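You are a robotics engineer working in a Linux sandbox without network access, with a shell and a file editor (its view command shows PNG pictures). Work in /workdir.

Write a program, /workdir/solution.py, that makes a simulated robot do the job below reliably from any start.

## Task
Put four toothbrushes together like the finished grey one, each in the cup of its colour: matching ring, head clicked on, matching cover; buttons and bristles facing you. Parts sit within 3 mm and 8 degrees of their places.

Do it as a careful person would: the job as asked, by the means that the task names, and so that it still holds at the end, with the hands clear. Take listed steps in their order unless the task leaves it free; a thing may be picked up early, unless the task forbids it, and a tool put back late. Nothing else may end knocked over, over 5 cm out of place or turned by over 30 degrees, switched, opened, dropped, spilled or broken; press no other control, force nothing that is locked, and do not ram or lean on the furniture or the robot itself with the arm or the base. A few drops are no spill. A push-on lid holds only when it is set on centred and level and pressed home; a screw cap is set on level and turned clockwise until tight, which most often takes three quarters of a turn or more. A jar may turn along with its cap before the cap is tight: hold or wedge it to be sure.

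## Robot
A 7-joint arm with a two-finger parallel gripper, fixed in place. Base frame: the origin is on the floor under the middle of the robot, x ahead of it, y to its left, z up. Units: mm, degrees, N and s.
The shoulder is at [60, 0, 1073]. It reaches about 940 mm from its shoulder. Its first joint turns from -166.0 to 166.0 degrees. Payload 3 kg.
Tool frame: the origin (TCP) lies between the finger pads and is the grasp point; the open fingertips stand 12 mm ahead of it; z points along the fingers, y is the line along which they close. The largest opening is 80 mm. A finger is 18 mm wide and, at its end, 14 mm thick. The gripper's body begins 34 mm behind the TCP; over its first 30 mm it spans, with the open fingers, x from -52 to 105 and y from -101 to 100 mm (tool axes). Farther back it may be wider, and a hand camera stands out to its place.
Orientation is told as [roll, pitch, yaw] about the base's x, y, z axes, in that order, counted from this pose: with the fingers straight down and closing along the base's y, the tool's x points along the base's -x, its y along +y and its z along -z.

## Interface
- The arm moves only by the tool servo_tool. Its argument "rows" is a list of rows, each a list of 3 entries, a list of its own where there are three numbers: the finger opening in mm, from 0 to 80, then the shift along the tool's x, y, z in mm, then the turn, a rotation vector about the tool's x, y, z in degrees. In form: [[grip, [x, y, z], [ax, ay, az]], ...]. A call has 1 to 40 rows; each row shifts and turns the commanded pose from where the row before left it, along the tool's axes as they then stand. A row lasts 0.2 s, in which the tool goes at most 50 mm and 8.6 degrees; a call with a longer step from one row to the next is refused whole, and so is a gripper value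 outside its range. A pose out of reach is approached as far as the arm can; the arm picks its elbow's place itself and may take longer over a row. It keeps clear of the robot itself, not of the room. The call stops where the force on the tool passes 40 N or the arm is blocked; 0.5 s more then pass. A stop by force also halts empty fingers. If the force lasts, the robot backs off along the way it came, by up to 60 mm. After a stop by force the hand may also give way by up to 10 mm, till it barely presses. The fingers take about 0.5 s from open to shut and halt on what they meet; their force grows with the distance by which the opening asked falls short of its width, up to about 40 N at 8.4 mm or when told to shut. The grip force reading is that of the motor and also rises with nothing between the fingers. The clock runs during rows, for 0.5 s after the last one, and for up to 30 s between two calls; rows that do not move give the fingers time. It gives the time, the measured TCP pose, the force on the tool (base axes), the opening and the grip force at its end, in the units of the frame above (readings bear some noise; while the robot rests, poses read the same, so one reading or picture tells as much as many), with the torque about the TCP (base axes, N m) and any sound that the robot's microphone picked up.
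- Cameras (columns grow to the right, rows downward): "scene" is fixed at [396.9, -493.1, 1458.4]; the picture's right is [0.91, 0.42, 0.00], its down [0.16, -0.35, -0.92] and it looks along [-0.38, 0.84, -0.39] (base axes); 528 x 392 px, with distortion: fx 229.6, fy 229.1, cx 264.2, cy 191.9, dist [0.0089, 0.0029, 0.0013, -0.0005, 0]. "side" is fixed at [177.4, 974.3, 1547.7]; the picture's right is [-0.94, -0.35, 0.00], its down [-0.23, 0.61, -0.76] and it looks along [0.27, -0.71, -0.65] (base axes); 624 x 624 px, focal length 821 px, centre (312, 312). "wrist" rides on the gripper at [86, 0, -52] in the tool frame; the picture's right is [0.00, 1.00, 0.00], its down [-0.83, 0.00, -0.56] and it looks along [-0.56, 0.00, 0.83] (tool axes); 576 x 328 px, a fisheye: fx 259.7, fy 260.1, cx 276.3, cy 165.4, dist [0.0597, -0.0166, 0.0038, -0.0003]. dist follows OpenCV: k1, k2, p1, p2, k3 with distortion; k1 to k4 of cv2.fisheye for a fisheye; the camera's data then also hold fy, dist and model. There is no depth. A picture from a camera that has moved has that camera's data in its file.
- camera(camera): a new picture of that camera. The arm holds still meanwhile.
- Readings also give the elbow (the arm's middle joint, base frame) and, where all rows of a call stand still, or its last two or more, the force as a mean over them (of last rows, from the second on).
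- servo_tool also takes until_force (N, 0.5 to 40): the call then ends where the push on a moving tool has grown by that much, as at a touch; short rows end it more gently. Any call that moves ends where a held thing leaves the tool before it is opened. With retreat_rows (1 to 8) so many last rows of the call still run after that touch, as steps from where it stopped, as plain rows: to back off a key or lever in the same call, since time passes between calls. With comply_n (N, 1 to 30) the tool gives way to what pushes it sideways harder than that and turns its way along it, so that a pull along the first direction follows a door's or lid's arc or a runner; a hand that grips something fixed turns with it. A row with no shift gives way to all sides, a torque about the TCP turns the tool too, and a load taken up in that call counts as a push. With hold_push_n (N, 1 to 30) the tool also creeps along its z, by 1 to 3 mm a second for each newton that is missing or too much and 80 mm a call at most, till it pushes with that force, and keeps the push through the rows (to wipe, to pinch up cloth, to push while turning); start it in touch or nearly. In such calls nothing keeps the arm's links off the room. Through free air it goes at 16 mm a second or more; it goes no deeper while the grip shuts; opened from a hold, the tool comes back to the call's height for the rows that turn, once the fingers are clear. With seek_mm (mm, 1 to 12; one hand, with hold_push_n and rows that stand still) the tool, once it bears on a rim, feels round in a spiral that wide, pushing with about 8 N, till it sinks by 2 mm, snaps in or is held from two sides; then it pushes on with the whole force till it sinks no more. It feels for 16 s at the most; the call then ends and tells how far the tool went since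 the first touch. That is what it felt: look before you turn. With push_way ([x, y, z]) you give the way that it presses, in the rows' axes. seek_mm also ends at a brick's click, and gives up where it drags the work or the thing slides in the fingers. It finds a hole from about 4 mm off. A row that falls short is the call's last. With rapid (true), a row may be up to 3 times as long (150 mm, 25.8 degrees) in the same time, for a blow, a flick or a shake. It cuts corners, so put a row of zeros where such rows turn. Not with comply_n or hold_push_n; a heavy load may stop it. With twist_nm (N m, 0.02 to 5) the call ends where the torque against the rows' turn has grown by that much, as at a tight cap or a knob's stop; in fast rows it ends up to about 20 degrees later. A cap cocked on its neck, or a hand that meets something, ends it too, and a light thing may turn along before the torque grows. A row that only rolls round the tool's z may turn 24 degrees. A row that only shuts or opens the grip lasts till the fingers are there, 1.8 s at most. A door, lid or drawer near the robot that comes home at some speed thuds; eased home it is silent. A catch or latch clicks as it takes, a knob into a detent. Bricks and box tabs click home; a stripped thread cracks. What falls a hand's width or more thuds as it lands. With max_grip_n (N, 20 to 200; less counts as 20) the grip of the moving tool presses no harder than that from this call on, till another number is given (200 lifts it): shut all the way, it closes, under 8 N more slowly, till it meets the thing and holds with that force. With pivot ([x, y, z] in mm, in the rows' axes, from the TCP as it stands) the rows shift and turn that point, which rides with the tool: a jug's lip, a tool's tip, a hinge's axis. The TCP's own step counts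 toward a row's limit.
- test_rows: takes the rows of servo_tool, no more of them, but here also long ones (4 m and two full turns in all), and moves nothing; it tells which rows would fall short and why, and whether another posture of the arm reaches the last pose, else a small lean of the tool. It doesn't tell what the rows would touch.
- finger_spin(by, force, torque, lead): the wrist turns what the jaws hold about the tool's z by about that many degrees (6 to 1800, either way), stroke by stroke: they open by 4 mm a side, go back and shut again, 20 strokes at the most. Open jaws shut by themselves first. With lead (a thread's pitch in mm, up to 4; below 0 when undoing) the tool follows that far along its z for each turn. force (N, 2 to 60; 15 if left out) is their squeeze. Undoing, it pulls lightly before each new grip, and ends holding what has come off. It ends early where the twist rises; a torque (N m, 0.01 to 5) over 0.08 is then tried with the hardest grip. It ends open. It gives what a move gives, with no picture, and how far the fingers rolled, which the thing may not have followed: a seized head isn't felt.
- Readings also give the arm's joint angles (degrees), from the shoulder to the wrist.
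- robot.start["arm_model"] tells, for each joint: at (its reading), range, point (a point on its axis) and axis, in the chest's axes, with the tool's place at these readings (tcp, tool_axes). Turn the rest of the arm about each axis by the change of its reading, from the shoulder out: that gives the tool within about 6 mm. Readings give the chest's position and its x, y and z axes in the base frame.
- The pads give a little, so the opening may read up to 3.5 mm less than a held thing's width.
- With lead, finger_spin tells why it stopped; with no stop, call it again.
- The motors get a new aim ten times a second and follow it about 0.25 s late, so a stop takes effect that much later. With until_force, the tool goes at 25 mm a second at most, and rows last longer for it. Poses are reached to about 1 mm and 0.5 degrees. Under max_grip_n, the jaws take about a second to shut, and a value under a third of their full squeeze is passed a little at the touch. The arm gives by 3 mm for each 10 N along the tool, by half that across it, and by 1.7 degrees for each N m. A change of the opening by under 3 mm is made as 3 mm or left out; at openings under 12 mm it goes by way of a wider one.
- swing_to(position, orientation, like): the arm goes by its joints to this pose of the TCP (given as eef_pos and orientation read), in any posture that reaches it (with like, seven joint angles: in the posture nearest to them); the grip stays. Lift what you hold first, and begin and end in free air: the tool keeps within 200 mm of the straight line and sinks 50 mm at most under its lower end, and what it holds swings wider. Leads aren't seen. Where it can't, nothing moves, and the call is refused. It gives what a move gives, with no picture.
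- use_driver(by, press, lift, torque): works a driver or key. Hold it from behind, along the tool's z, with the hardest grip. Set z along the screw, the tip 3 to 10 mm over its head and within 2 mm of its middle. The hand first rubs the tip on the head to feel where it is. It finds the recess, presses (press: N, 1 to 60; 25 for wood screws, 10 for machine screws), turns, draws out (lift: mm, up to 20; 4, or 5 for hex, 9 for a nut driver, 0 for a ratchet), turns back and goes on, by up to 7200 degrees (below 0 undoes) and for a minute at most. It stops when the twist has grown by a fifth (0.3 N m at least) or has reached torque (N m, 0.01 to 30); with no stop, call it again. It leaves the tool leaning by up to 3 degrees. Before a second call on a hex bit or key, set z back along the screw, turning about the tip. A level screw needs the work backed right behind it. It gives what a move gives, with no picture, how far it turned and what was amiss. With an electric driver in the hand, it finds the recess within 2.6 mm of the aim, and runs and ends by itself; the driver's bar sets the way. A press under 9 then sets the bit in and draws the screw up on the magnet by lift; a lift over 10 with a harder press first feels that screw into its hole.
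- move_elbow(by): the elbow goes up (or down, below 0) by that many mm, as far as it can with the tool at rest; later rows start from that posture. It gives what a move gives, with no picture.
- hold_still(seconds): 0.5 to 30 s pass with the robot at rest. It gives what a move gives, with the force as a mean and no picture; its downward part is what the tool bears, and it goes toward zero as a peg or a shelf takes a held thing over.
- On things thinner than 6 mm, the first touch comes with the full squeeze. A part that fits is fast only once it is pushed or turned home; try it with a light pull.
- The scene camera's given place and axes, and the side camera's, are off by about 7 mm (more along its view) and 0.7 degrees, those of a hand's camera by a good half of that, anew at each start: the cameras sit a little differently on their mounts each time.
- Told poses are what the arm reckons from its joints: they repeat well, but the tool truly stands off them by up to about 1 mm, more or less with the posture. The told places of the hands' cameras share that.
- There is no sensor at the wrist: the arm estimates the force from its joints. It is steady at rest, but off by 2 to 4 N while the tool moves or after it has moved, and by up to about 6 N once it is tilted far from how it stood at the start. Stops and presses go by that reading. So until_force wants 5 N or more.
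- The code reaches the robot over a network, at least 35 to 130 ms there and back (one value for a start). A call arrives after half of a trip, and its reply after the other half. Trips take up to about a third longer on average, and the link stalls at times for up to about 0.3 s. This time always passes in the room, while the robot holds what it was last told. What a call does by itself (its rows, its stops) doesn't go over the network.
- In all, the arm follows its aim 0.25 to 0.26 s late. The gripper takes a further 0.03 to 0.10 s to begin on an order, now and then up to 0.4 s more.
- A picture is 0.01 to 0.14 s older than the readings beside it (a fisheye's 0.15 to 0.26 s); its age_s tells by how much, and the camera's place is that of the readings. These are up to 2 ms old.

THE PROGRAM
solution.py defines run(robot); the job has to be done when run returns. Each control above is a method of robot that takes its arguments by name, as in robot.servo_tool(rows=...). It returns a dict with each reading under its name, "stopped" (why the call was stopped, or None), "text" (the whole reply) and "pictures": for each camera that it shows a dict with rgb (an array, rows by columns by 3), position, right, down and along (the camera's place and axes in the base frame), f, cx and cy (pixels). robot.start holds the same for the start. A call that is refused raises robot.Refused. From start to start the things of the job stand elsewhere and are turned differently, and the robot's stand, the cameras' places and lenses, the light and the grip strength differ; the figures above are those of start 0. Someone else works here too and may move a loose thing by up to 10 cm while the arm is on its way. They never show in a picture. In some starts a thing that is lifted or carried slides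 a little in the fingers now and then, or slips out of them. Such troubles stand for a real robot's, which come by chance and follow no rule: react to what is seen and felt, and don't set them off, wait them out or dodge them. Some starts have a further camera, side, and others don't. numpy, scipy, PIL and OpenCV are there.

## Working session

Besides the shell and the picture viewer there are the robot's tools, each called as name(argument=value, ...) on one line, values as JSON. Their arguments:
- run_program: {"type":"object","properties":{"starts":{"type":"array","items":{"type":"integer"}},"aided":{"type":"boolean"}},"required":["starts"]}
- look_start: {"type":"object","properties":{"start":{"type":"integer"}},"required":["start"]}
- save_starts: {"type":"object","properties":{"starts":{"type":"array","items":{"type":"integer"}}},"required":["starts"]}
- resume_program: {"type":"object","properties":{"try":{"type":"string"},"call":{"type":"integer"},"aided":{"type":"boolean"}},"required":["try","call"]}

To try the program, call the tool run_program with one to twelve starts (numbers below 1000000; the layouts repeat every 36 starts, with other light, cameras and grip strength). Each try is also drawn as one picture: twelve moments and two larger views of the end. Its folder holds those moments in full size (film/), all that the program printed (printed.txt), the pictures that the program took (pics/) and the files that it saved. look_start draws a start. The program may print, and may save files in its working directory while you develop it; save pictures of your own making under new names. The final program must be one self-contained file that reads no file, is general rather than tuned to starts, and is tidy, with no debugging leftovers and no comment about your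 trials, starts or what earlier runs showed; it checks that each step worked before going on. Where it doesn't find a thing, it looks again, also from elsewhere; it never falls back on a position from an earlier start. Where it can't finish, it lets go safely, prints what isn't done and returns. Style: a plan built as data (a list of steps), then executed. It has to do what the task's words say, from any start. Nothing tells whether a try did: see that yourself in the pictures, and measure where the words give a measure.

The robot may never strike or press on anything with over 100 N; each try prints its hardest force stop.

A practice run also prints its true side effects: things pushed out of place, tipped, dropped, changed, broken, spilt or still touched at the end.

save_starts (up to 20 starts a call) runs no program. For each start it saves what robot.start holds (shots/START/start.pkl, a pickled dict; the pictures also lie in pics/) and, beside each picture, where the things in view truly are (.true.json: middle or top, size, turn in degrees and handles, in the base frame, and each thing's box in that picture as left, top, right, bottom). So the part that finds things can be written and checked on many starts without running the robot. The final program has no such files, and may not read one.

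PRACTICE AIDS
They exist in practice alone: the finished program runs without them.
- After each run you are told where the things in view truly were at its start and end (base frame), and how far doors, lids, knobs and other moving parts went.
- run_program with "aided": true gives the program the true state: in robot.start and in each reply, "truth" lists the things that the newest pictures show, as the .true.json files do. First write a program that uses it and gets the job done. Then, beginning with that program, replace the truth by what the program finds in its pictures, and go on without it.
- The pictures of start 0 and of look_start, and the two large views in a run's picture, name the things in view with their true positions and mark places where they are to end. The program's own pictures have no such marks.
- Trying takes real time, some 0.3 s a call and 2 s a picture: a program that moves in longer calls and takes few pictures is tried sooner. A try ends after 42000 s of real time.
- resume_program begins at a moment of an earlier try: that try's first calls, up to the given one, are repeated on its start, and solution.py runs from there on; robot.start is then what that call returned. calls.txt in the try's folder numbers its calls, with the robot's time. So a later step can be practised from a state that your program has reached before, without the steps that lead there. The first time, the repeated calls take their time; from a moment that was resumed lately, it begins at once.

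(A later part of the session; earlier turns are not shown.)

View /workdir/runs/056_start3070/film.png

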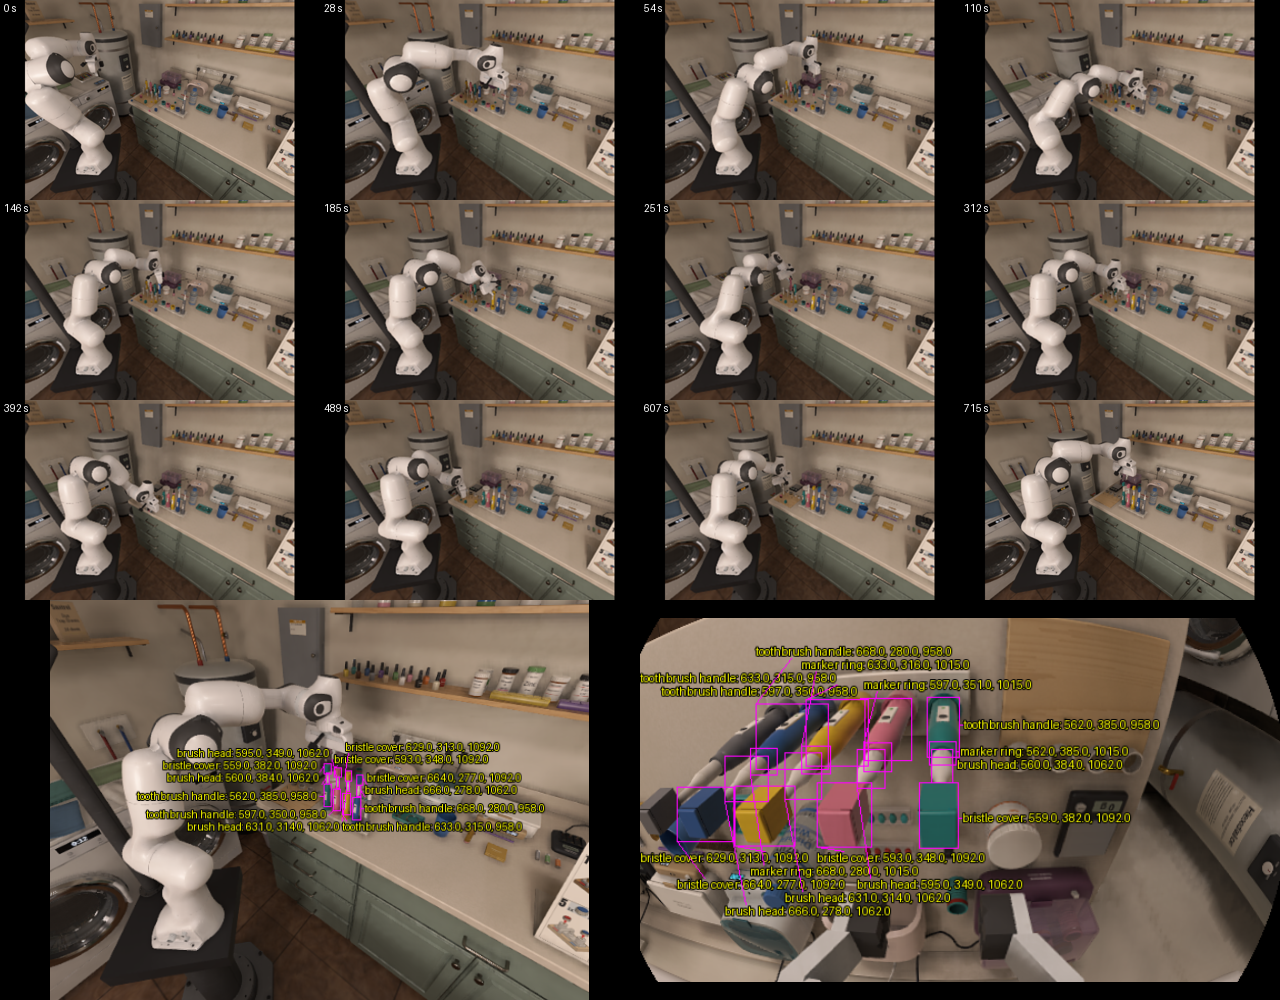

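run_program(starts=[3075,3076,3077,3078,3079,3080,3081,3082,3083,3084,3085,3086])

```text
start 3075: the program ran to its end; ended at 853 s after 443 calls; force stops 0; side effects: none; picture: runs/057_start3075/film.png
truly, at the start (base frame, mm): toothbrush handle middle [585.0, 548.0, 950.0], turned -44.0 degrees; marker ring middle [613.0, 240.0, 864.0], turned -113.0 degrees; bristle cover middle [690.0, 435.0, 874.0], turned -141.0 degrees; toothbrush handle middle [545.0, 587.0, 950.0], turned -44.0 degrees; marker ring middle [395.0, 441.0, 864.0], turned -23.0 degrees; bristle cover middle [487.0, 498.0, 882.0], turned -50.0 degrees; toothbrush handle middle [505.0, 626.0, 950.0], turned -44.0 degrees; marker ring middle [416.0, 579.0, 870.0], turned 79.0 degrees; bristle cover middle [579.0, 301.0, 874.0], turned -97.0 degrees; toothbrush handle middle [626.0, 510.0, 950.0], turned -44.0 degrees; marker ring middle [528.0, 321.0, 864.0], turned 126.0 degrees; bristle cover middle [390.0, 531.0, 882.0], turned 161.0 degrees; brush head middle [467.0, 587.0, 910.0], turned -44.0 degrees; brush head middle [507.0, 548.0, 910.0], turned -44.0 degrees; brush head middle [548.0, 509.0, 910.0], turned -44.0 degrees; brush head middle [588.0, 470.0, 910.0], turned -44.0 degrees
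truly, at the end (base frame, mm): toothbrush handle middle [633.0, 385.0, 958.0], turned -45.0 degrees; marker ring middle [633.0, 385.0, 1015.0], turned -82.0 degrees; bristle cover middle [630.0, 382.0, 1092.0], turned -45.0 degrees; toothbrush handle middle [668.0, 350.0, 958.0], turned -45.0 degrees; marker ring middle [668.0, 349.0, 1015.0], turned 7.0 degrees; bristle cover middle [664.0, 347.0, 1092.0], turned -46.0 degrees; toothbrush handle middle [703.0, 314.0, 958.0], turned -45.0 degrees; marker ring middle [703.0, 314.0, 1015.0], turned 67.0 degrees; bristle cover middle [700.0, 311.0, 1092.0], turned -45.0 degrees; toothbrush handle middle [739.0, 279.0, 958.0], turned -45.0 degrees; marker ring middle [738.0, 279.0, 1015.0], turned 63.0 degrees; bristle cover middle [736.0, 276.0, 1092.0], turned -45.0 degrees; brush head middle [631.0, 384.0, 1062.0], turned -45.0 degrees; brush head middle [666.0, 348.0, 1062.0], turned -45.0 degrees; brush head middle [701.0, 313.0, 1062.0], turned -45.0 degrees; brush head middle [737.0, 277.0, 1062.0], turned -45.0 degrees
Setback in fit on teal cover - it is not where it was

start 3076: the program ran to its end; ended at 959 s after 513 calls; force stops 0; side effects: none; picture: runs/057_start3076/film.png
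truly, at the start (base frame, mm): toothbrush handle middle [467.0, 576.0, 950.0], turned -45.0 degrees; marker ring middle [331.0, 496.0, 872.0], turned 85.0 degrees; bristle cover middle [429.0, 390.0, 874.0], turned 29.0 degrees; toothbrush handle middle [428.0, 616.0, 950.0], turned -45.0 degrees; marker ring middle [388.0, 456.0, 872.0], turned 128.0 degrees; bristle cover middle [344.0, 419.0, 874.0], turned -33.0 degrees; toothbrush handle middle [388.0, 656.0, 950.0], turned -45.0 degrees; marker ring middle [463.0, 351.0, 864.0], turned -47.0 degrees; bristle cover middle [312.0, 634.0, 874.0], turned 27.0 degrees; toothbrush handle middle [507.0, 537.0, 950.0], turned -45.0 degrees; marker ring middle [270.0, 594.0, 864.0], turned 36.0 degrees; bristle cover middle [351.0, 547.0, 882.0], turned -5.0 degrees; brush head middle [349.0, 617.0, 910.0], turned -45.0 degrees; brush head middle [389.0, 578.0, 910.0], turned -45.0 degrees; brush head middle [429.0, 538.0, 910.0], turned -45.0 degrees; brush head middle [468.0, 498.0, 910.0], turned -45.0 degrees
truly, at the end (base frame, mm): toothbrush handle middle [526.0, 420.0, 958.0], turned -48.0 degrees; marker ring middle [526.0, 421.0, 1015.0], turned 61.0 degrees; bristle cover middle [523.0, 418.0, 1092.0], turned 136.0 degrees; toothbrush handle middle [561.0, 385.0, 958.0], turned -46.0 degrees; marker ring middle [561.0, 385.0, 1015.0], turned 132.0 degrees; bristle cover middle [559.0, 383.0, 1092.0], turned -45.0 degrees; toothbrush handle middle [597.0, 351.0, 958.0], turned -45.0 degrees; marker ring middle [597.0, 350.0, 1015.0], turned 56.0 degrees; bristle cover middle [594.0, 348.0, 1092.0], turned -45.0 degrees; toothbrush handle middle [632.0, 316.0, 958.0], turned -45.0 degrees; marker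 ring middle [632.0, 316.0, 1015.0], turned -71.0 degrees; bristle cover middle [630.0, 312.0, 1092.0], turned -45.0 degrees; brush head middle [525.0, 418.0, 1062.0], turned -45.0 degrees; brush head middle [560.0, 384.0, 1062.0], turned -45.0 degrees; brush head middle [595.0, 349.0, 1062.0], turned -45.0 degrees; brush head middle [631.0, 314.0, 1062.0], turned -45.0 degrees
Setback in fit on blue ring - the arm fell short (stopped in row 12: the held thing left the tool; the commanded pose is now the measured one)
Setback in fit on pink handle - it slid in the fingers
Setback in fit on teal handle - it slid in the fingers
Setback in fit on blue cover - it is not where it was

start 3077: the program ran to its end; ended at 806 s after 412 calls; force stops 0; side effects: none; picture: runs/057_start3077/film.png
truly, at the start (base frame, mm): toothbrush handle middle [503.0, 400.0, 950.0], turned -45.0 degrees; marker ring middle [406.0, 325.0, 872.0], turned 59.0 degrees; bristle cover middle [346.0, 274.0, 869.0], turned 37.0 degrees; toothbrush handle middle [463.0, 439.0, 950.0], turned -45.0 degrees; marker ring middle [392.0, 238.0, 864.0], turned -87.0 degrees; bristle cover middle [681.0, 261.0, 874.0], turned 79.0 degrees; toothbrush handle middle [424.0, 479.0, 950.0], turned -45.0 degrees; marker ring middle [641.0, 295.0, 864.0], turned -103.0 degrees; bristle cover middle [604.0, 321.0, 874.0], turned -121.0 degrees; toothbrush handle middle [542.0, 360.0, 950.0], turned -45.0 degrees; marker ring middle [469.0, 286.0, 872.0], turned 78.0 degrees; bristle cover middle [444.0, 179.0, 874.0], turned 147.0 degrees; brush head middle [385.0, 440.0, 910.0], turned -45.0 degrees; brush head middle [425.0, 401.0, 910.0], turned -45.0 degrees; brush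 head middle [464.0, 361.0, 910.0], turned -45.0 degrees; brush head middle [504.0, 321.0, 910.0], turned -45.0 degrees
truly, at the end (base frame, mm): toothbrush handle middle [563.0, 244.0, 958.0], turned -45.0 degrees; marker ring middle [563.0, 245.0, 1015.0], turned 24.0 degrees; bristle cover middle [560.0, 242.0, 1092.0], turned 135.0 degrees; toothbrush handle middle [598.0, 208.0, 958.0], turned -45.0 degrees; marker ring middle [598.0, 208.0, 1015.0], turned -133.0 degrees; bristle cover middle [595.0, 205.0, 1092.0], turned -45.0 degrees; toothbrush handle middle [633.0, 173.0, 958.0], turned -45.0 degrees; marker ring middle [632.0, 173.0, 1015.0], turned -167.0 degrees; bristle cover middle [630.0, 170.0, 1092.0], turned 137.0 degrees; toothbrush handle middle [668.0, 138.0, 958.0], turned -44.0 degrees; marker ring middle [668.0, 138.0, 1015.0], turned -12.0 degrees; bristle cover middle [665.0, 135.0, 1092.0], turned 135.0 degrees; brush head middle [561.0, 242.0, 1062.0], turned -45.0 degrees; brush head middle [596.0, 207.0, 1062.0], turned -45.0 degrees; brush head middle [631.0, 171.0, 1062.0], turned -45.0 degrees; brush head middle [666.0, 137.0, 1062.0], turned -45.0 degrees

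start 3078: the program ran to its end; ended at 669 s after 338 calls; force stops 0; side effects: none; picture: runs/057_start3078/film.png
truly, at the start (base frame, mm): toothbrush handle middle [467.0, 506.0, 950.0], turned -45.0 degrees; marker ring middle [517.0, 511.0, 864.0], turned -145.0 degrees; bristle cover middle [301.0, 453.0, 882.0], turned -50.0 degrees; toothbrush handle middle [428.0, 545.0, 950.0], turned -45.0 degrees; marker ring middle [407.0, 440.0, 872.0], turned -44.0 degrees; bristle cover middle [314.0, 373.0, 874.0], turned -110.0 degrees; toothbrush handle middle [388.0, 585.0, 950.0], turned -45.0 degrees; marker ring middle [484.0, 281.0, 864.0], turned 142.0 degrees; bristle cover middle [516.0, 226.0, 874.0], turned -177.0 degrees; toothbrush handle middle [507.0, 466.0, 950.0], turned -45.0 degrees; marker ring middle [456.0, 380.0, 872.0], turned -106.0 degrees; bristle cover middle [288.0, 542.0, 874.0], turned 167.0 degrees; brush head middle [349.0, 546.0, 910.0], turned -45.0 degrees; brush head middle [389.0, 507.0, 910.0], turned -45.0 degrees; brush head middle [429.0, 467.0, 910.0], turned -45.0 degrees; brush head middle [468.0, 428.0, 910.0], turned -45.0 degrees
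truly, at the end (base frame, mm): toothbrush handle middle [527.0, 350.0, 958.0], turned -45.0 degrees; marker ring middle [527.0, 349.0, 1015.0], turned 95.0 degrees; bristle cover middle [523.0, 347.0, 1092.0], turned -45.0 degrees; toothbrush handle middle [562.0, 315.0, 958.0], turned -45.0 degrees; marker ring middle [563.0, 315.0, 1015.0], turned 61.0 degrees; bristle cover middle [560.0, 312.0, 1092.0], turned -45.0 degrees; toothbrush handle middle [597.0, 279.0, 958.0], turned -45.0 degrees; marker ring middle [597.0, 279.0, 1015.0], turned 172.0 degrees; bristle cover middle [595.0, 276.0, 1092.0], turned -43.0 degrees; toothbrush handle middle [633.0, 245.0, 958.0], turned -45.0 degrees; marker ring middle [632.0, 245.0, 1015.0], turned 34.0 degrees; bristle cover middle [630.0, 241.0, 1092.0], turned -46.0 degrees; brush head middle [525.0, 348.0, 1062.0], turned -45.0 degrees; brush head middle [560.0, 313.0, 1062.0], turned -45.0 degrees; brush head middle [595.0, 278.0, 1062.0], turned -45.0 degrees; brush head middle [631.0, 243.0, 1062.0], turned -45.0 degrees

start 3079: the program ran to its end; ended at 754 s after 395 calls; force stops 0; side effects: none; picture: runs/057_start3079/film.png
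truly, at the start (base frame, mm): toothbrush handle middle [609.0, 506.0, 950.0], turned -45.0 degrees; marker ring middle [569.0, 397.0, 872.0], turned 120.0 degrees; bristle cover middle [399.0, 426.0, 874.0], turned -57.0 degrees; toothbrush handle middle [569.0, 545.0, 950.0], turned -45.0 degrees; marker ring middle [464.0, 520.0, 872.0], turned 120.0 degrees; bristle cover middle [665.0, 213.0, 874.0], turned 150.0 degrees; toothbrush handle middle [530.0, 585.0, 950.0], turned -45.0 degrees; marker ring middle [520.0, 342.0, 870.0], turned -45.0 degrees; bristle cover middle [795.0, 352.0, 874.0], turned -25.0 degrees; toothbrush handle middle [648.0, 466.0, 950.0], turned -45.0 degrees; marker ring middle [488.0, 365.0, 864.0], turned 46.0 degrees; bristle cover middle [770.0, 392.0, 874.0], turned 122.0 degrees; brush head middle [491.0, 546.0, 910.0], turned -45.0 degrees; brush head middle [531.0, 507.0, 910.0], turned -45.0 degrees; brush head middle [570.0, 467.0, 910.0], turned -45.0 degrees; brush head middle [610.0, 427.0, 910.0], turned -45.0 degrees
truly, at the end (base frame, mm): toothbrush handle middle [668.0, 349.0, 958.0], turned -44.0 degrees; marker ring middle [668.0, 350.0, 1015.0], turned 106.0 degrees; bristle cover middle [665.0, 346.0, 1092.0], turned -42.0 degrees; toothbrush handle middle [703.0, 314.0, 958.0], turned -45.0 degrees; marker ring middle [704.0, 313.0, 1015.0], turned -106.0 degrees; bristle cover middle [701.0, 311.0, 1092.0], turned 135.0 degrees; toothbrush handle middle [739.0, 280.0, 958.0], turned -45.0 degrees; marker ring middle [739.0, 279.0, 1015.0], turned -124.0 degrees; bristle cover middle [736.0, 277.0, 1092.0], turned -45.0 degrees; toothbrush handle middle [774.0, 243.0, 958.0], turned -45.0 degrees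; marker ring middle [773.0, 243.0, 1015.0], turned 19.0 degrees; bristle cover middle [771.0, 241.0, 1092.0], turned -45.0 degrees; brush head middle [666.0, 348.0, 1062.0], turned -45.0 degrees; brush head middle [702.0, 312.0, 1062.0], turned -45.0 degrees; brush head middle [737.0, 278.0, 1062.0], turned -45.0 degrees; brush head middle [772.0, 241.0, 1062.0], turned -45.0 degrees

start 3080: the program ran to its end; ended at 804 s after 421 calls; force stops 0; side effects: none; picture: runs/057_start3080/film.png
truly, at the start (base frame, mm): toothbrush handle middle [467.0, 576.0, 950.0], turned -45.0 degrees; marker ring middle [317.0, 466.0, 864.0], turned -36.0 degrees; bristle cover middle [643.0, 430.0, 874.0], turned 99.0 degrees; toothbrush handle middle [428.0, 616.0, 950.0], turned -45.0 degrees; marker ring middle [489.0, 350.0, 864.0], turned 164.0 degrees; bristle cover middle [606.0, 457.0, 874.0], turned -64.0 degrees; toothbrush handle middle [388.0, 655.0, 950.0], turned -45.0 degrees; marker ring middle [431.0, 367.0, 864.0], turned -3.0 degrees; bristle cover middle [564.0, 524.0, 874.0], turned -120.0 degrees; toothbrush handle middle [507.0, 537.0, 950.0], turned -45.0 degrees; marker ring middle [333.0, 658.0, 864.0], turned -165.0 degrees; bristle cover middle [395.0, 504.0, 882.0], turned -45.0 degrees; brush head middle [350.0, 617.0, 910.0], turned -45.0 degrees; brush head middle [389.0, 577.0, 910.0], turned -45.0 degrees; brush head middle [429.0, 538.0, 910.0], turned -45.0 degrees; brush head middle [468.0, 498.0, 910.0], turned -45.0 degrees
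truly, at the end (base frame, mm): toothbrush handle middle [527.0, 421.0, 958.0], turned -44.0 degrees; marker ring middle [528.0, 420.0, 1015.0], turned 23.0 degrees; bristle cover middle [524.0, 417.0, 1092.0], turned 137.0 degrees; toothbrush handle middle [562.0, 385.0, 958.0], turned -45.0 degrees; marker ring middle [563.0, 385.0, 1015.0], turned -147.0 degrees; bristle cover middle [559.0, 383.0, 1092.0], turned -45.0 degrees; toothbrush handle middle [597.0, 350.0, 958.0], turned -45.0 degrees; marker ring middle [597.0, 350.0, 1015.0], turned 106.0 degrees; bristle cover middle [594.0, 347.0, 1092.0], turned -46.0 degrees; toothbrush handle middle [632.0, 314.0, 958.0], turned -45.0 degrees; marker ring middle [633.0, 315.0, 1015.0], turned 120.0 degrees; bristle cover middle [629.0, 312.0, 1092.0], turned -47.0 degrees; brush head middle [525.0, 419.0, 1062.0], turned -45.0 degrees; brush head middle [560.0, 384.0, 1062.0], turned -45.0 degrees; brush head middle [595.0, 348.0, 1062.0], turned -45.0 degrees; brush head middle [631.0, 313.0, 1062.0], turned -45.0 degrees
Setback in set aside yellow cover - it is not where it was

start 3081: the program ran to its end; ended at 1290 s after 718 calls; force stops 0; side effects: none; picture: runs/057_start3081/film.png
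truly, at the start (base frame, mm): toothbrush handle middle [432.0, 470.0, 950.0], turned -45.0 degrees; marker ring middle [195.0, 424.0, 864.0], turned -2.0 degrees; bristle cover middle [310.0, 399.0, 882.0], turned -18.0 degrees; toothbrush handle middle [392.0, 510.0, 950.0], turned -45.0 degrees; marker ring middle [465.0, 214.0, 864.0], turned -166.0 degrees; bristle cover middle [335.0, 593.0, 877.0], turned -163.0 degrees; toothbrush handle middle [353.0, 550.0, 950.0], turned -45.0 degrees; marker ring middle [385.0, 264.0, 864.0], turned -15.0 degrees; bristle cover middle [329.0, 299.0, 874.0], turned 58.0 degrees; toothbrush handle middle [471.0, 431.0, 950.0], turned -45.0 degrees; marker ring middle [261.0, 356.0, 864.0], turned -165.0 degrees; bristle cover middle [212.0, 467.0, 874.0], turned -166.0 degrees; brush head middle [314.0, 511.0, 910.0], turned -45.0 degrees; brush head middle [354.0, 471.0, 910.0], turned -45.0 degrees; brush head middle [393.0, 432.0, 910.0], turned -45.0 degrees; brush head middle [433.0, 392.0, 910.0], turned -45.0 degrees
truly, at the end (base frame, mm): toothbrush handle middle [491.0, 315.0, 958.0], turned -44.0 degrees; marker ring middle [491.0, 314.0, 1015.0], turned 58.0 degrees; bristle cover middle [489.0, 312.0, 1092.0], turned -45.0 degrees; toothbrush handle middle [527.0, 280.0, 958.0], turned -45.0 degrees; marker ring middle [528.0, 280.0, 1015.0], turned -136.0 degrees; bristle cover middle [524.0, 277.0, 1092.0], turned -45.0 degrees; toothbrush handle middle [563.0, 245.0, 958.0], turned -45.0 degrees; marker ring middle [562.0, 245.0, 1015.0], turned -63.0 degrees; bristle cover middle [329.0, 299.0, 874.0], turned 58.0 degrees; toothbrush handle middle [598.0, 209.0, 958.0], turned -45.0 degrees;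 marker ring middle [598.0, 209.0, 1015.0], turned -134.0 degrees; bristle cover middle [595.0, 207.0, 1092.0], turned 134.0 degrees; brush head middle [314.0, 515.0, 910.0], turned -150.0 degrees; brush head middle [489.0, 313.0, 1062.0], turned -45.0 degrees; brush head middle [526.0, 278.0, 1062.0], turned -45.0 degrees; brush head middle [596.0, 208.0, 1062.0], turned -45.0 degrees
Setback in fit on teal handle - the arm fell short (stopped in row 7: the held thing left the tool; the commanded pose is now the measured one)
Setback in fit on white head - it is not where it was
Setback in fit on white head - it is not where it was
Setback in fit on white head - the arm fell short (stopped in row 9: the held thing left the tool; the commanded pose is now the measured one)
Setback in fit on teal cover - there is no room to grasp it
Not done: the yellow brush lacks its head, cover.

start 3082: the program ran to its end; ended at 716 s after 358 calls; force stops 0; side effects: none; picture: runs/057_start3082/film.png
truly, at the start (base frame, mm): toothbrush handle middle [432.0, 470.0, 950.0], turned -45.0 degrees; marker ring middle [255.0, 358.0, 864.0], turned 10.0 degrees; bristle cover middle [301.0, 322.0, 874.0], turned 19.0 degrees; toothbrush handle middle [392.0, 510.0, 950.0], turned -45.0 degrees; marker ring middle [344.0, 390.0, 872.0], turned 102.0 degrees; bristle cover middle [561.0, 388.0, 874.0], turned 15.0 degrees; toothbrush handle middle [353.0, 549.0, 950.0], turned -45.0 degrees; marker ring middle [272.0, 483.0, 872.0], turned 163.0 degrees; bristle cover middle [465.0, 210.0, 874.0], turned -137.0 degrees; toothbrush handle middle [472.0, 431.0, 950.0], turned -45.0 degrees; marker ring middle [192.0, 443.0, 864.0], turned 95.0 degrees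; bristle cover middle [429.0, 273.0, 874.0], turned 7.0 degrees; brush head middle [314.0, 511.0, 910.0], turned -45.0 degrees; brush head middle [354.0, 471.0, 910.0], turned -45.0 degrees; brush head middle [394.0, 432.0, 910.0], turned -45.0 degrees; brush head middle [433.0, 392.0, 910.0], turned -45.0 degrees
truly, at the end (base frame, mm): toothbrush handle middle [491.0, 314.0, 958.0], turned -45.0 degrees; marker ring middle [491.0, 315.0, 1015.0], turned 55.0 degrees; bristle cover middle [489.0, 311.0, 1092.0], turned 135.0 degrees; toothbrush handle middle [527.0, 279.0, 958.0], turned -45.0 degrees; marker ring middle [528.0, 280.0, 1015.0], turned 117.0 degrees; bristle cover middle [524.0, 276.0, 1092.0], turned -45.0 degrees; toothbrush handle middle [562.0, 244.0, 958.0], turned -45.0 degrees; marker ring middle [562.0, 245.0, 1015.0], turned 160.0 degrees; bristle cover middle [560.0, 241.0, 1092.0], turned -45.0 degrees; toothbrush handle middle [597.0, 209.0, 958.0], turned -48.0 degrees; marker ring middle [596.0, 209.0, 1015.0], turned 176.0 degrees; bristle cover middle [595.0, 205.0, 1092.0], turned -45.0 degrees; brush head middle [489.0, 312.0, 1062.0], turned -45.0 degrees; brush head middle [525.0, 278.0, 1062.0], turned -45.0 degrees; brush head middle [560.0, 242.0, 1062.0], turned -45.0 degrees; brush head middle [595.0, 207.0, 1062.0], turned -45.0 degrees

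start 3083: the program ran to its end; ended at 683 s after 354 calls; force stops 0; side effects: none; picture: runs/057_start3083/film.png
truly, at the start (base frame, mm): toothbrush handle middle [432.0, 541.0, 950.0], turned -45.0 degrees; marker ring middle [216.0, 474.0, 864.0], turned 71.0 degrees; bristle cover middle [350.0, 334.0, 874.0], turned -77.0 degrees; toothbrush handle middle [392.0, 581.0, 950.0], turned -45.0 degrees; marker ring middle [300.0, 516.0, 872.0], turned 84.0 degrees; bristle cover middle [323.0, 374.0, 874.0], turned 173.0 degrees; toothbrush handle middle [353.0, 620.0, 950.0], turned -45.0 degrees; marker ring middle [576.0, 425.0, 864.0], turned -71.0 degrees; bristle cover middle [286.0, 416.0, 874.0], turned -71.0 degrees; toothbrush handle middle [472.0, 501.0, 950.0], turned -45.0 degrees; marker ring middle [431.0, 296.0, 864.0], turned -98.0 degrees; bristle cover middle [277.0, 549.0, 882.0], turned 14.0 degrees; brush head middle [314.0, 582.0, 910.0], turned -45.0 degrees; brush head middle [354.0, 542.0, 910.0], turned -45.0 degrees; brush head middle [394.0, 502.0, 910.0], turned -45.0 degrees; brush head middle [433.0, 463.0, 910.0], turned -45.0 degrees
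truly, at the end (base frame, mm): toothbrush handle middle [491.0, 385.0, 958.0], turned -45.0 degrees; marker ring middle [491.0, 385.0, 1015.0], turned 123.0 degrees; bristle cover middle [488.0, 383.0, 1092.0], turned -45.0 degrees; toothbrush handle middle [526.0, 350.0, 958.0], turned -45.0 degrees; marker ring middle [526.0, 350.0, 1015.0], turned 128.0 degrees; bristle cover middle [523.0, 347.0, 1092.0], turned -45.0 degrees; toothbrush handle middle [562.0, 314.0, 958.0], turned -45.0 degrees; marker ring middle [561.0, 314.0, 1015.0], turned -42.0 degrees; bristle cover middle [558.0, 311.0, 1092.0], turned -46.0 degrees; toothbrush handle middle [597.0, 279.0, 958.0], turned -45.0 degrees; marker ring middle [596.0, 279.0, 1015.0], turned -83.0 degrees; bristle cover middle [593.0, 276.0, 1092.0], turned -46.0 degrees; brush head middle [489.0, 384.0, 1062.0], turned -45.0 degrees; brush head middle [524.0, 348.0, 1062.0], turned -45.0 degrees; brush head middle [560.0, 312.0, 1062.0], turned -45.0 degrees; brush head middle [595.0, 277.0, 1062.0], turned -45.0 degrees

start 3084: the program ran to its end; ended at 776 s after 396 calls; force stops 0; side effects: none; picture: runs/057_start3084/film.png
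truly, at the start (base frame, mm): toothbrush handle middle [573.0, 541.0, 950.0], turned -45.0 degrees; marker ring middle [479.0, 464.0, 872.0], turned -125.0 degrees; bristle cover middle [328.0, 487.0, 869.0], turned -46.0 degrees; toothbrush handle middle [534.0, 581.0, 950.0], turned -45.0 degrees; marker ring middle [627.0, 247.0, 864.0], turned 134.0 degrees; bristle cover middle [651.0, 478.0, 874.0], turned 30.0 degrees; toothbrush handle middle [494.0, 620.0, 950.0], turned -45.0 degrees; marker ring middle [536.0, 324.0, 864.0], turned 143.0 degrees; bristle cover middle [454.0, 638.0, 874.0], turned 102.0 degrees; toothbrush handle middle [613.0, 502.0, 950.0], turned -45.0 degrees; marker ring middle [491.0, 414.0, 872.0], turned 65.0 degrees; bristle cover middle [725.0, 409.0, 874.0], turned -63.0 degrees; brush head middle [455.0, 582.0, 910.0], turned -45.0 degrees; brush head middle [495.0, 542.0, 910.0], turned -45.0 degrees; brush head middle [535.0, 503.0, 910.0], turned -45.0 degrees; brush head middle [574.0, 463.0, 910.0], turned -45.0 degrees
truly, at the end (base frame, mm): toothbrush handle middle [633.0, 385.0, 958.0], turned -46.0 degrees; marker ring middle [633.0, 385.0, 1015.0], turned -68.0 degrees; bristle cover middle [630.0, 382.0, 1092.0], turned 135.0 degrees; toothbrush handle middle [668.0, 350.0, 958.0], turned -45.0 degrees; marker ring middle [669.0, 351.0, 1015.0], turned 158.0 degrees; bristle cover middle [665.0, 347.0, 1092.0], turned -45.0 degrees; toothbrush handle middle [703.0, 315.0, 958.0], turned -45.0 degrees; marker ring middle [703.0, 315.0, 1015.0], turned 71.0 degrees; bristle cover middle [700.0, 312.0, 1092.0], turned 135.0 degrees; toothbrush handle middle [739.0, 280.0, 958.0], turned -45.0 degrees; marker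 ring middle [739.0, 280.0, 1015.0], turned 64.0 degrees; bristle cover middle [736.0, 277.0, 1092.0], turned 135.0 degrees; brush head middle [631.0, 384.0, 1062.0], turned -45.0 degrees; brush head middle [667.0, 348.0, 1062.0], turned -45.0 degrees; brush head middle [701.0, 313.0, 1062.0], turned -45.0 degrees; brush head middle [737.0, 278.0, 1062.0], turned -45.0 degrees

start 3085: the program ran to its end; ended at 974 s after 502 calls; force stops 0; side effects: none; picture: runs/057_start3085/film.png
truly, at the start (base frame, mm): toothbrush handle middle [538.0, 435.0, 950.0], turned -45.0 degrees; marker ring middle [435.0, 271.0, 864.0], turned 170.0 degrees; bristle cover middle [555.0, 176.0, 874.0], turned -52.0 degrees; toothbrush handle middle [498.0, 475.0, 950.0], turned -45.0 degrees; marker ring middle [350.0, 362.0, 864.0], turned -85.0 degrees; bristle cover middle [585.0, 352.0, 874.0], turned -134.0 degrees; toothbrush handle middle [459.0, 514.0, 950.0], turned -45.0 degrees; marker ring middle [712.0, 286.0, 864.0], turned -121.0 degrees; bristle cover middle [376.0, 327.0, 874.0], turned -144.0 degrees; toothbrush handle middle [578.0, 396.0, 950.0], turned -45.0 degrees; marker ring middle [404.0, 404.0, 872.0], turned 168.0 degrees; bristle cover middle [401.0, 298.0, 874.0], turned -170.0 degrees; brush head middle [420.0, 476.0, 910.0], turned -45.0 degrees; brush head middle [460.0, 436.0, 910.0], turned -45.0 degrees; brush head middle [499.0, 397.0, 910.0], turned -45.0 degrees; brush head middle [539.0, 357.0, 910.0], turned -45.0 degrees
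truly, at the end (base frame, mm): toothbrush handle middle [598.0, 280.0, 958.0], turned -45.0 degrees; marker ring middle [598.0, 279.0, 1015.0], turned 109.0 degrees; bristle cover middle [595.0, 276.0, 1092.0], turned -45.0 degrees; toothbrush handle middle [633.0, 245.0, 958.0], turned -45.0 degrees; marker ring middle [633.0, 244.0, 1015.0], turned 102.0 degrees; bristle cover middle [630.0, 242.0, 1092.0], turned -45.0 degrees; toothbrush handle middle [668.0, 209.0, 958.0], turned -45.0 degrees; marker ring middle [668.0, 209.0, 1015.0], turned -134.0 degrees; bristle cover middle [665.0, 206.0, 1092.0], turned -47.0 degrees; toothbrush handle middle [703.0, 173.0, 958.0], turned -45.0 degrees; marker ring middle [702.0, 173.0, 1015.0], turned 153.0 degrees; bristle cover middle [700.0, 170.0, 1092.0], turned 134.0 degrees; brush head middle [596.0, 278.0, 1062.0], turned -45.0 degrees; brush head middle [631.0, 243.0, 1062.0], turned -45.0 degrees; brush head middle [666.0, 207.0, 1062.0], turned -45.0 degrees; brush head middle [701.0, 171.0, 1062.0], turned -45.0 degrees
Setback in set aside pink ring - the arm fell short (stopped in row 14: the held thing left the tool; the commanded pose is now the measured one)
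Setback in fit on yellow cover - the arm fell short (stopped in row 5: the held thing left the tool; the commanded pose is now the measured one)

start 3086: the program ran to its end; ended at 2204 s after 1205 calls; force stops 0; side effects: tb head pink on the floor; picture: runs/057_start3086/film.png
truly, at the start (base frame, mm): toothbrush handle middle [538.0, 506.0, 950.0], turned -45.0 degrees; marker ring middle [436.0, 479.0, 872.0], turned 68.0 degrees; bristle cover middle [717.0, 377.0, 874.0], turned 97.0 degrees; toothbrush handle middle [499.0, 545.0, 950.0], turned -45.0 degrees; marker ring middle [415.0, 345.0, 864.0], turned -82.0 degrees; bristle cover middle [382.0, 389.0, 874.0], turned -138.0 degrees; toothbrush handle middle [459.0, 585.0, 950.0], turned -45.0 degrees; marker ring middle [484.0, 383.0, 872.0], turned -148.0 degrees; bristle cover middle [536.0, 365.0, 870.0], turned 41.0 degrees; toothbrush handle middle [578.0, 466.0, 950.0], turned -45.0 degrees; marker ring middle [349.0, 429.0, 864.0], turned 86.0 degrees; bristle cover middle [581.0, 519.0, 874.0], turned -135.0 degrees; brush head middle [420.0, 546.0, 910.0], turned -45.0 degrees; brush head middle [460.0, 507.0, 910.0], turned -45.0 degrees; brush head middle [500.0, 467.0, 910.0], turned -45.0 degrees; brush head middle [539.0, 427.0, 910.0], turned -45.0 degrees
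truly, at the end (base frame, mm): toothbrush handle middle [598.0, 351.0, 958.0], turned -44.0 degrees; marker ring middle [598.0, 350.0, 1015.0], turned -176.0 degrees; bristle cover middle [596.0, 347.0, 1092.0], turned 135.0 degrees; toothbrush handle middle [632.0, 314.0, 958.0], turned -47.0 degrees; marker ring middle [633.0, 314.0, 1015.0], turned -170.0 degrees; bristle cover middle [395.0, 369.0, 874.0], turned -178.0 degrees; toothbrush handle middle [668.0, 279.0, 958.0], turned -43.0 degrees; marker ring middle [668.0, 280.0, 1015.0], turned -58.0 degrees; bristle cover middle [665.0, 276.0, 1092.0], turned 136.0 degrees; toothbrush handle middle [703.0, 244.0, 958.0], turned -46.0 degrees; marker ring middle [704.0, 243.0, 1015.0], turned 119.0 degrees; bristle cover middle [700.0, 241.0, 1092.0], turned -46.0 degrees; brush head middle [666.0, 277.0, 1062.0], turned -43.0 degrees; brush head middle [439.0, 772.0, 7.0], turned -23.0 degrees; brush head middle [596.0, 349.0, 1062.0], turned -45.0 degrees; brush head middle [701.0, 242.0, 1062.0], turned -45.0 degrees
Setback in fit on pink handle - the arm fell short (stopped in row 6: the held thing left the tool; the commanded pose is now the measured one)
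Setback in set aside yellow cover - the arm fell short (stopped in row 30: the held thing left the tool; the commanded pose is now the measured one)
Setback in fit on yellow cover - it does not go on
Setback in fit on white head - it is not where it was
Setback in fit on white head - it is not where it was
Setback in fit on white head - it is not where it was
Setback in fit on white head - it is not where it was
Setback in fit on white head - it is not where it was
Setback in fit on teal cover - it does not go on
Not done: the pink brush lacks its head, cover.
```

```bash
cd /workdir && cat t86.py; cat peek.py; cat rec.py; cat devsolution.py; ls runs/057_start3081/pics | wc -l; ls runs/057_start3081/pics | head -8; grep camera runs/057_start3081/calls.txt | awk '{printf "%s ", $1}'
```

```text
import sys,glob,cv2,numpy as np
run=sys.argv[1]; lo,hi=int(sys.argv[2]),int(sys.argv[3])
calls=[l.split() for l in open(run+'/calls.txt')]
cams=[int(c[0]) for c in calls if c[3]=='camera']
pics=sorted(glob.glob(run+'/pics/*_wrist.png'))[1:]
assert len(cams)==len(pics),(len(cams),len(pics))
ims=[]
for n,p in zip(cams,pics):
    if lo<=n<=hi:
        im=cv2.resize(cv2.imread(p)[:,88:488],None,fx=.6,fy=.6,interpolation=cv2.INTER_AREA); cv2.putText(im,f'{n} {p[-13:-10]}',(5,15),0,.5,(0,255,255),2); ims.append(im)
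while len(ims)%6: ims.append(0*ims[0])
cv2.imwrite('v/m.png',np.vstack([np.hstack(ims[i:i+6]) for i in range(0,len(ims),6)]))
print(' '.join(f'{c[0]}:{c[1]}{c[3][0]}' for c in calls[lo-1:hi]))
import sys,pickle,cv2
def run(robot):
    sys.stdout=open('/workdir/exp.txt','a',buffering=1)
    r=robot.start
    print([r.get(k) for k in ('t','eef_pos','orientation','ft_force','torque','gripper_width','grasp_force','stopped','heard')])
    print(r['text'][:600])
    c=robot.camera(camera='wrist'); p=c['pictures']['wrist']
    pickle.dump((r,c),open('/workdir/peek.pkl','wb'))
    cv2.imwrite('/workdir/v/peek.png',p['rgb'][...,::-1])
    print([(t['name'][-6:],t['centre'],t['yaw'],t['tilt']) for t in c['truth'] if 'centre' in t and 'cover' in t['name']])
"""dev only: record a try's replies, or play them back offline"""
import pickle,cv2,numpy as np,copy
def pack(r):
    r=dict(r); r['pictures']={k:dict(v,rgb=cv2.imencode('.png',np.ascontiguousarray(v['rgb']))[1]) for k,v in r.get('pictures',{}).items() if k=='wrist'}; return r
def unpack(r):
    for v in r['pictures'].values(): v['rgb']=cv2.imdecode(v['rgb'],1)
    return r
class Recorder:
    def __init__(s,robot):
        s.robot=robot; s.start=robot.start; s.Refused=robot.Refused; s.f=open('rec.pkl','wb'); s.n=0; s.put('start',{},robot.start)
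    def put(s,name,kw,r):
        pickle.dump((name,kw,pack(r)),s.f); s.f.flush()
        if s.f.tell()>30e6: s.f=open('rec.pkl.%04d'%s.n,'wb')
    def __getattr__(s,name):
        def call(**kw):
            r=getattr(s.robot,name)(**kw); s.n+=1; s.put(name,kw,r); s.last=r; return r
        return call
def read(run):
    out=[]
    import glob
    for name in [run+'/rec.pkl']+sorted(glob.glob(run+'/rec.pkl.*')):
      with open(name,'rb') as f:
        try:
            while True: n,kw,r=pickle.load(f); out.append((n,kw,unpack(r)))
        except EOFError: pass
    return out
class End(BaseException): pass
class Player:
    class Refused(Exception): pass
    def __init__(s,run,stop=None): s.calls=read(run)[:stop]; s.start=s.calls[0][2]; s.n=0
    def __getattr__(s,name):
        if name.startswith('__'): raise AttributeError(name)
        def call(**kw):
            s.n+=1
            if s.n>=len(s.calls) or s.calls[s.n][0]!=name: raise End(f'call {s.n} {name}')
            s.last=s.calls[s.n][2]; return s.last
        return call
import sys; sys.path.insert(0,'/workdir')
import sol,rec,traceback,numpy,os,pickle
def run(robot):
    sys.stdout=open('log.txt','w',buffering=1); numpy.set_printoptions(suppress=True,linewidth=200,legacy='1.25')
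    if robot.start.get('t',1)>0:
        w=pickle.load(open('/workdir/resume.pkl','rb'))
        def init(s,r): s.__dict__=w.__dict__; s.arm.robot=r
        sol.Worker.__init__=init
        def explore(s): pass
        sol.Worker.explore=explore
    if os.path.exists('/workdir/hack.py'): exec(open('/workdir/hack.py').read(),sol.__dict__)
    try: sol.run(rec.Recorder(robot))
    except Exception: print(traceback.format_exc())
538
000_scene.json
000_scene.png
000_side.json
000_side.png
000_wrist.json
000_wrist.png
003_wrist.json
003_wrist.png
3 5 7 10 12 14 16 18 20 22 24 26 28 30 32 34 36 38 40 43 45 50 52 57 60 62 67 69 74 77 79 84 86 91 94 96 101 103 108 111 113 118 120 125 127 130 132 137 139 146 149 151 160 162 164 166 168 170 172 174 176 178 180 182 184 186 189 191 193 195 200 202 211 213 215 217 219 221 223 225 227 229 231 233 235 237 240 242 247 249 254 257 259 264 266 271 273 276 278 281 283 285 287 289 291 293 295 297 299 301 303 305 307 309 312 314 317 319 321 323 325 327 329 331 333 335 337 339 341 343 346 348 353 355 360 365 368 370 375 377 382 384 387 389 394 396 403 405 408 410 415 417 424 427 429 431 433 438 440 448 450 455 457 462 464 467 469 474 480 482 484 486 488 490 492 494 496 498 500 502 504 506 509 511 513 515 520 522 531 533 535 537 539 541 543 545 547 549 551 553 555 557 560 562 565 568 570 572 574 576 578 580 582 584 586 588 590 592 595 597 602 604 609 612 614 616 618 623 625 634 636 638 640 642 644 646 648 650 652 654 656 658 660 663 665 667 669 674 676 685 687 689 691 693 695 697 699 701 703 705 707 709 711 713 715 717 
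```

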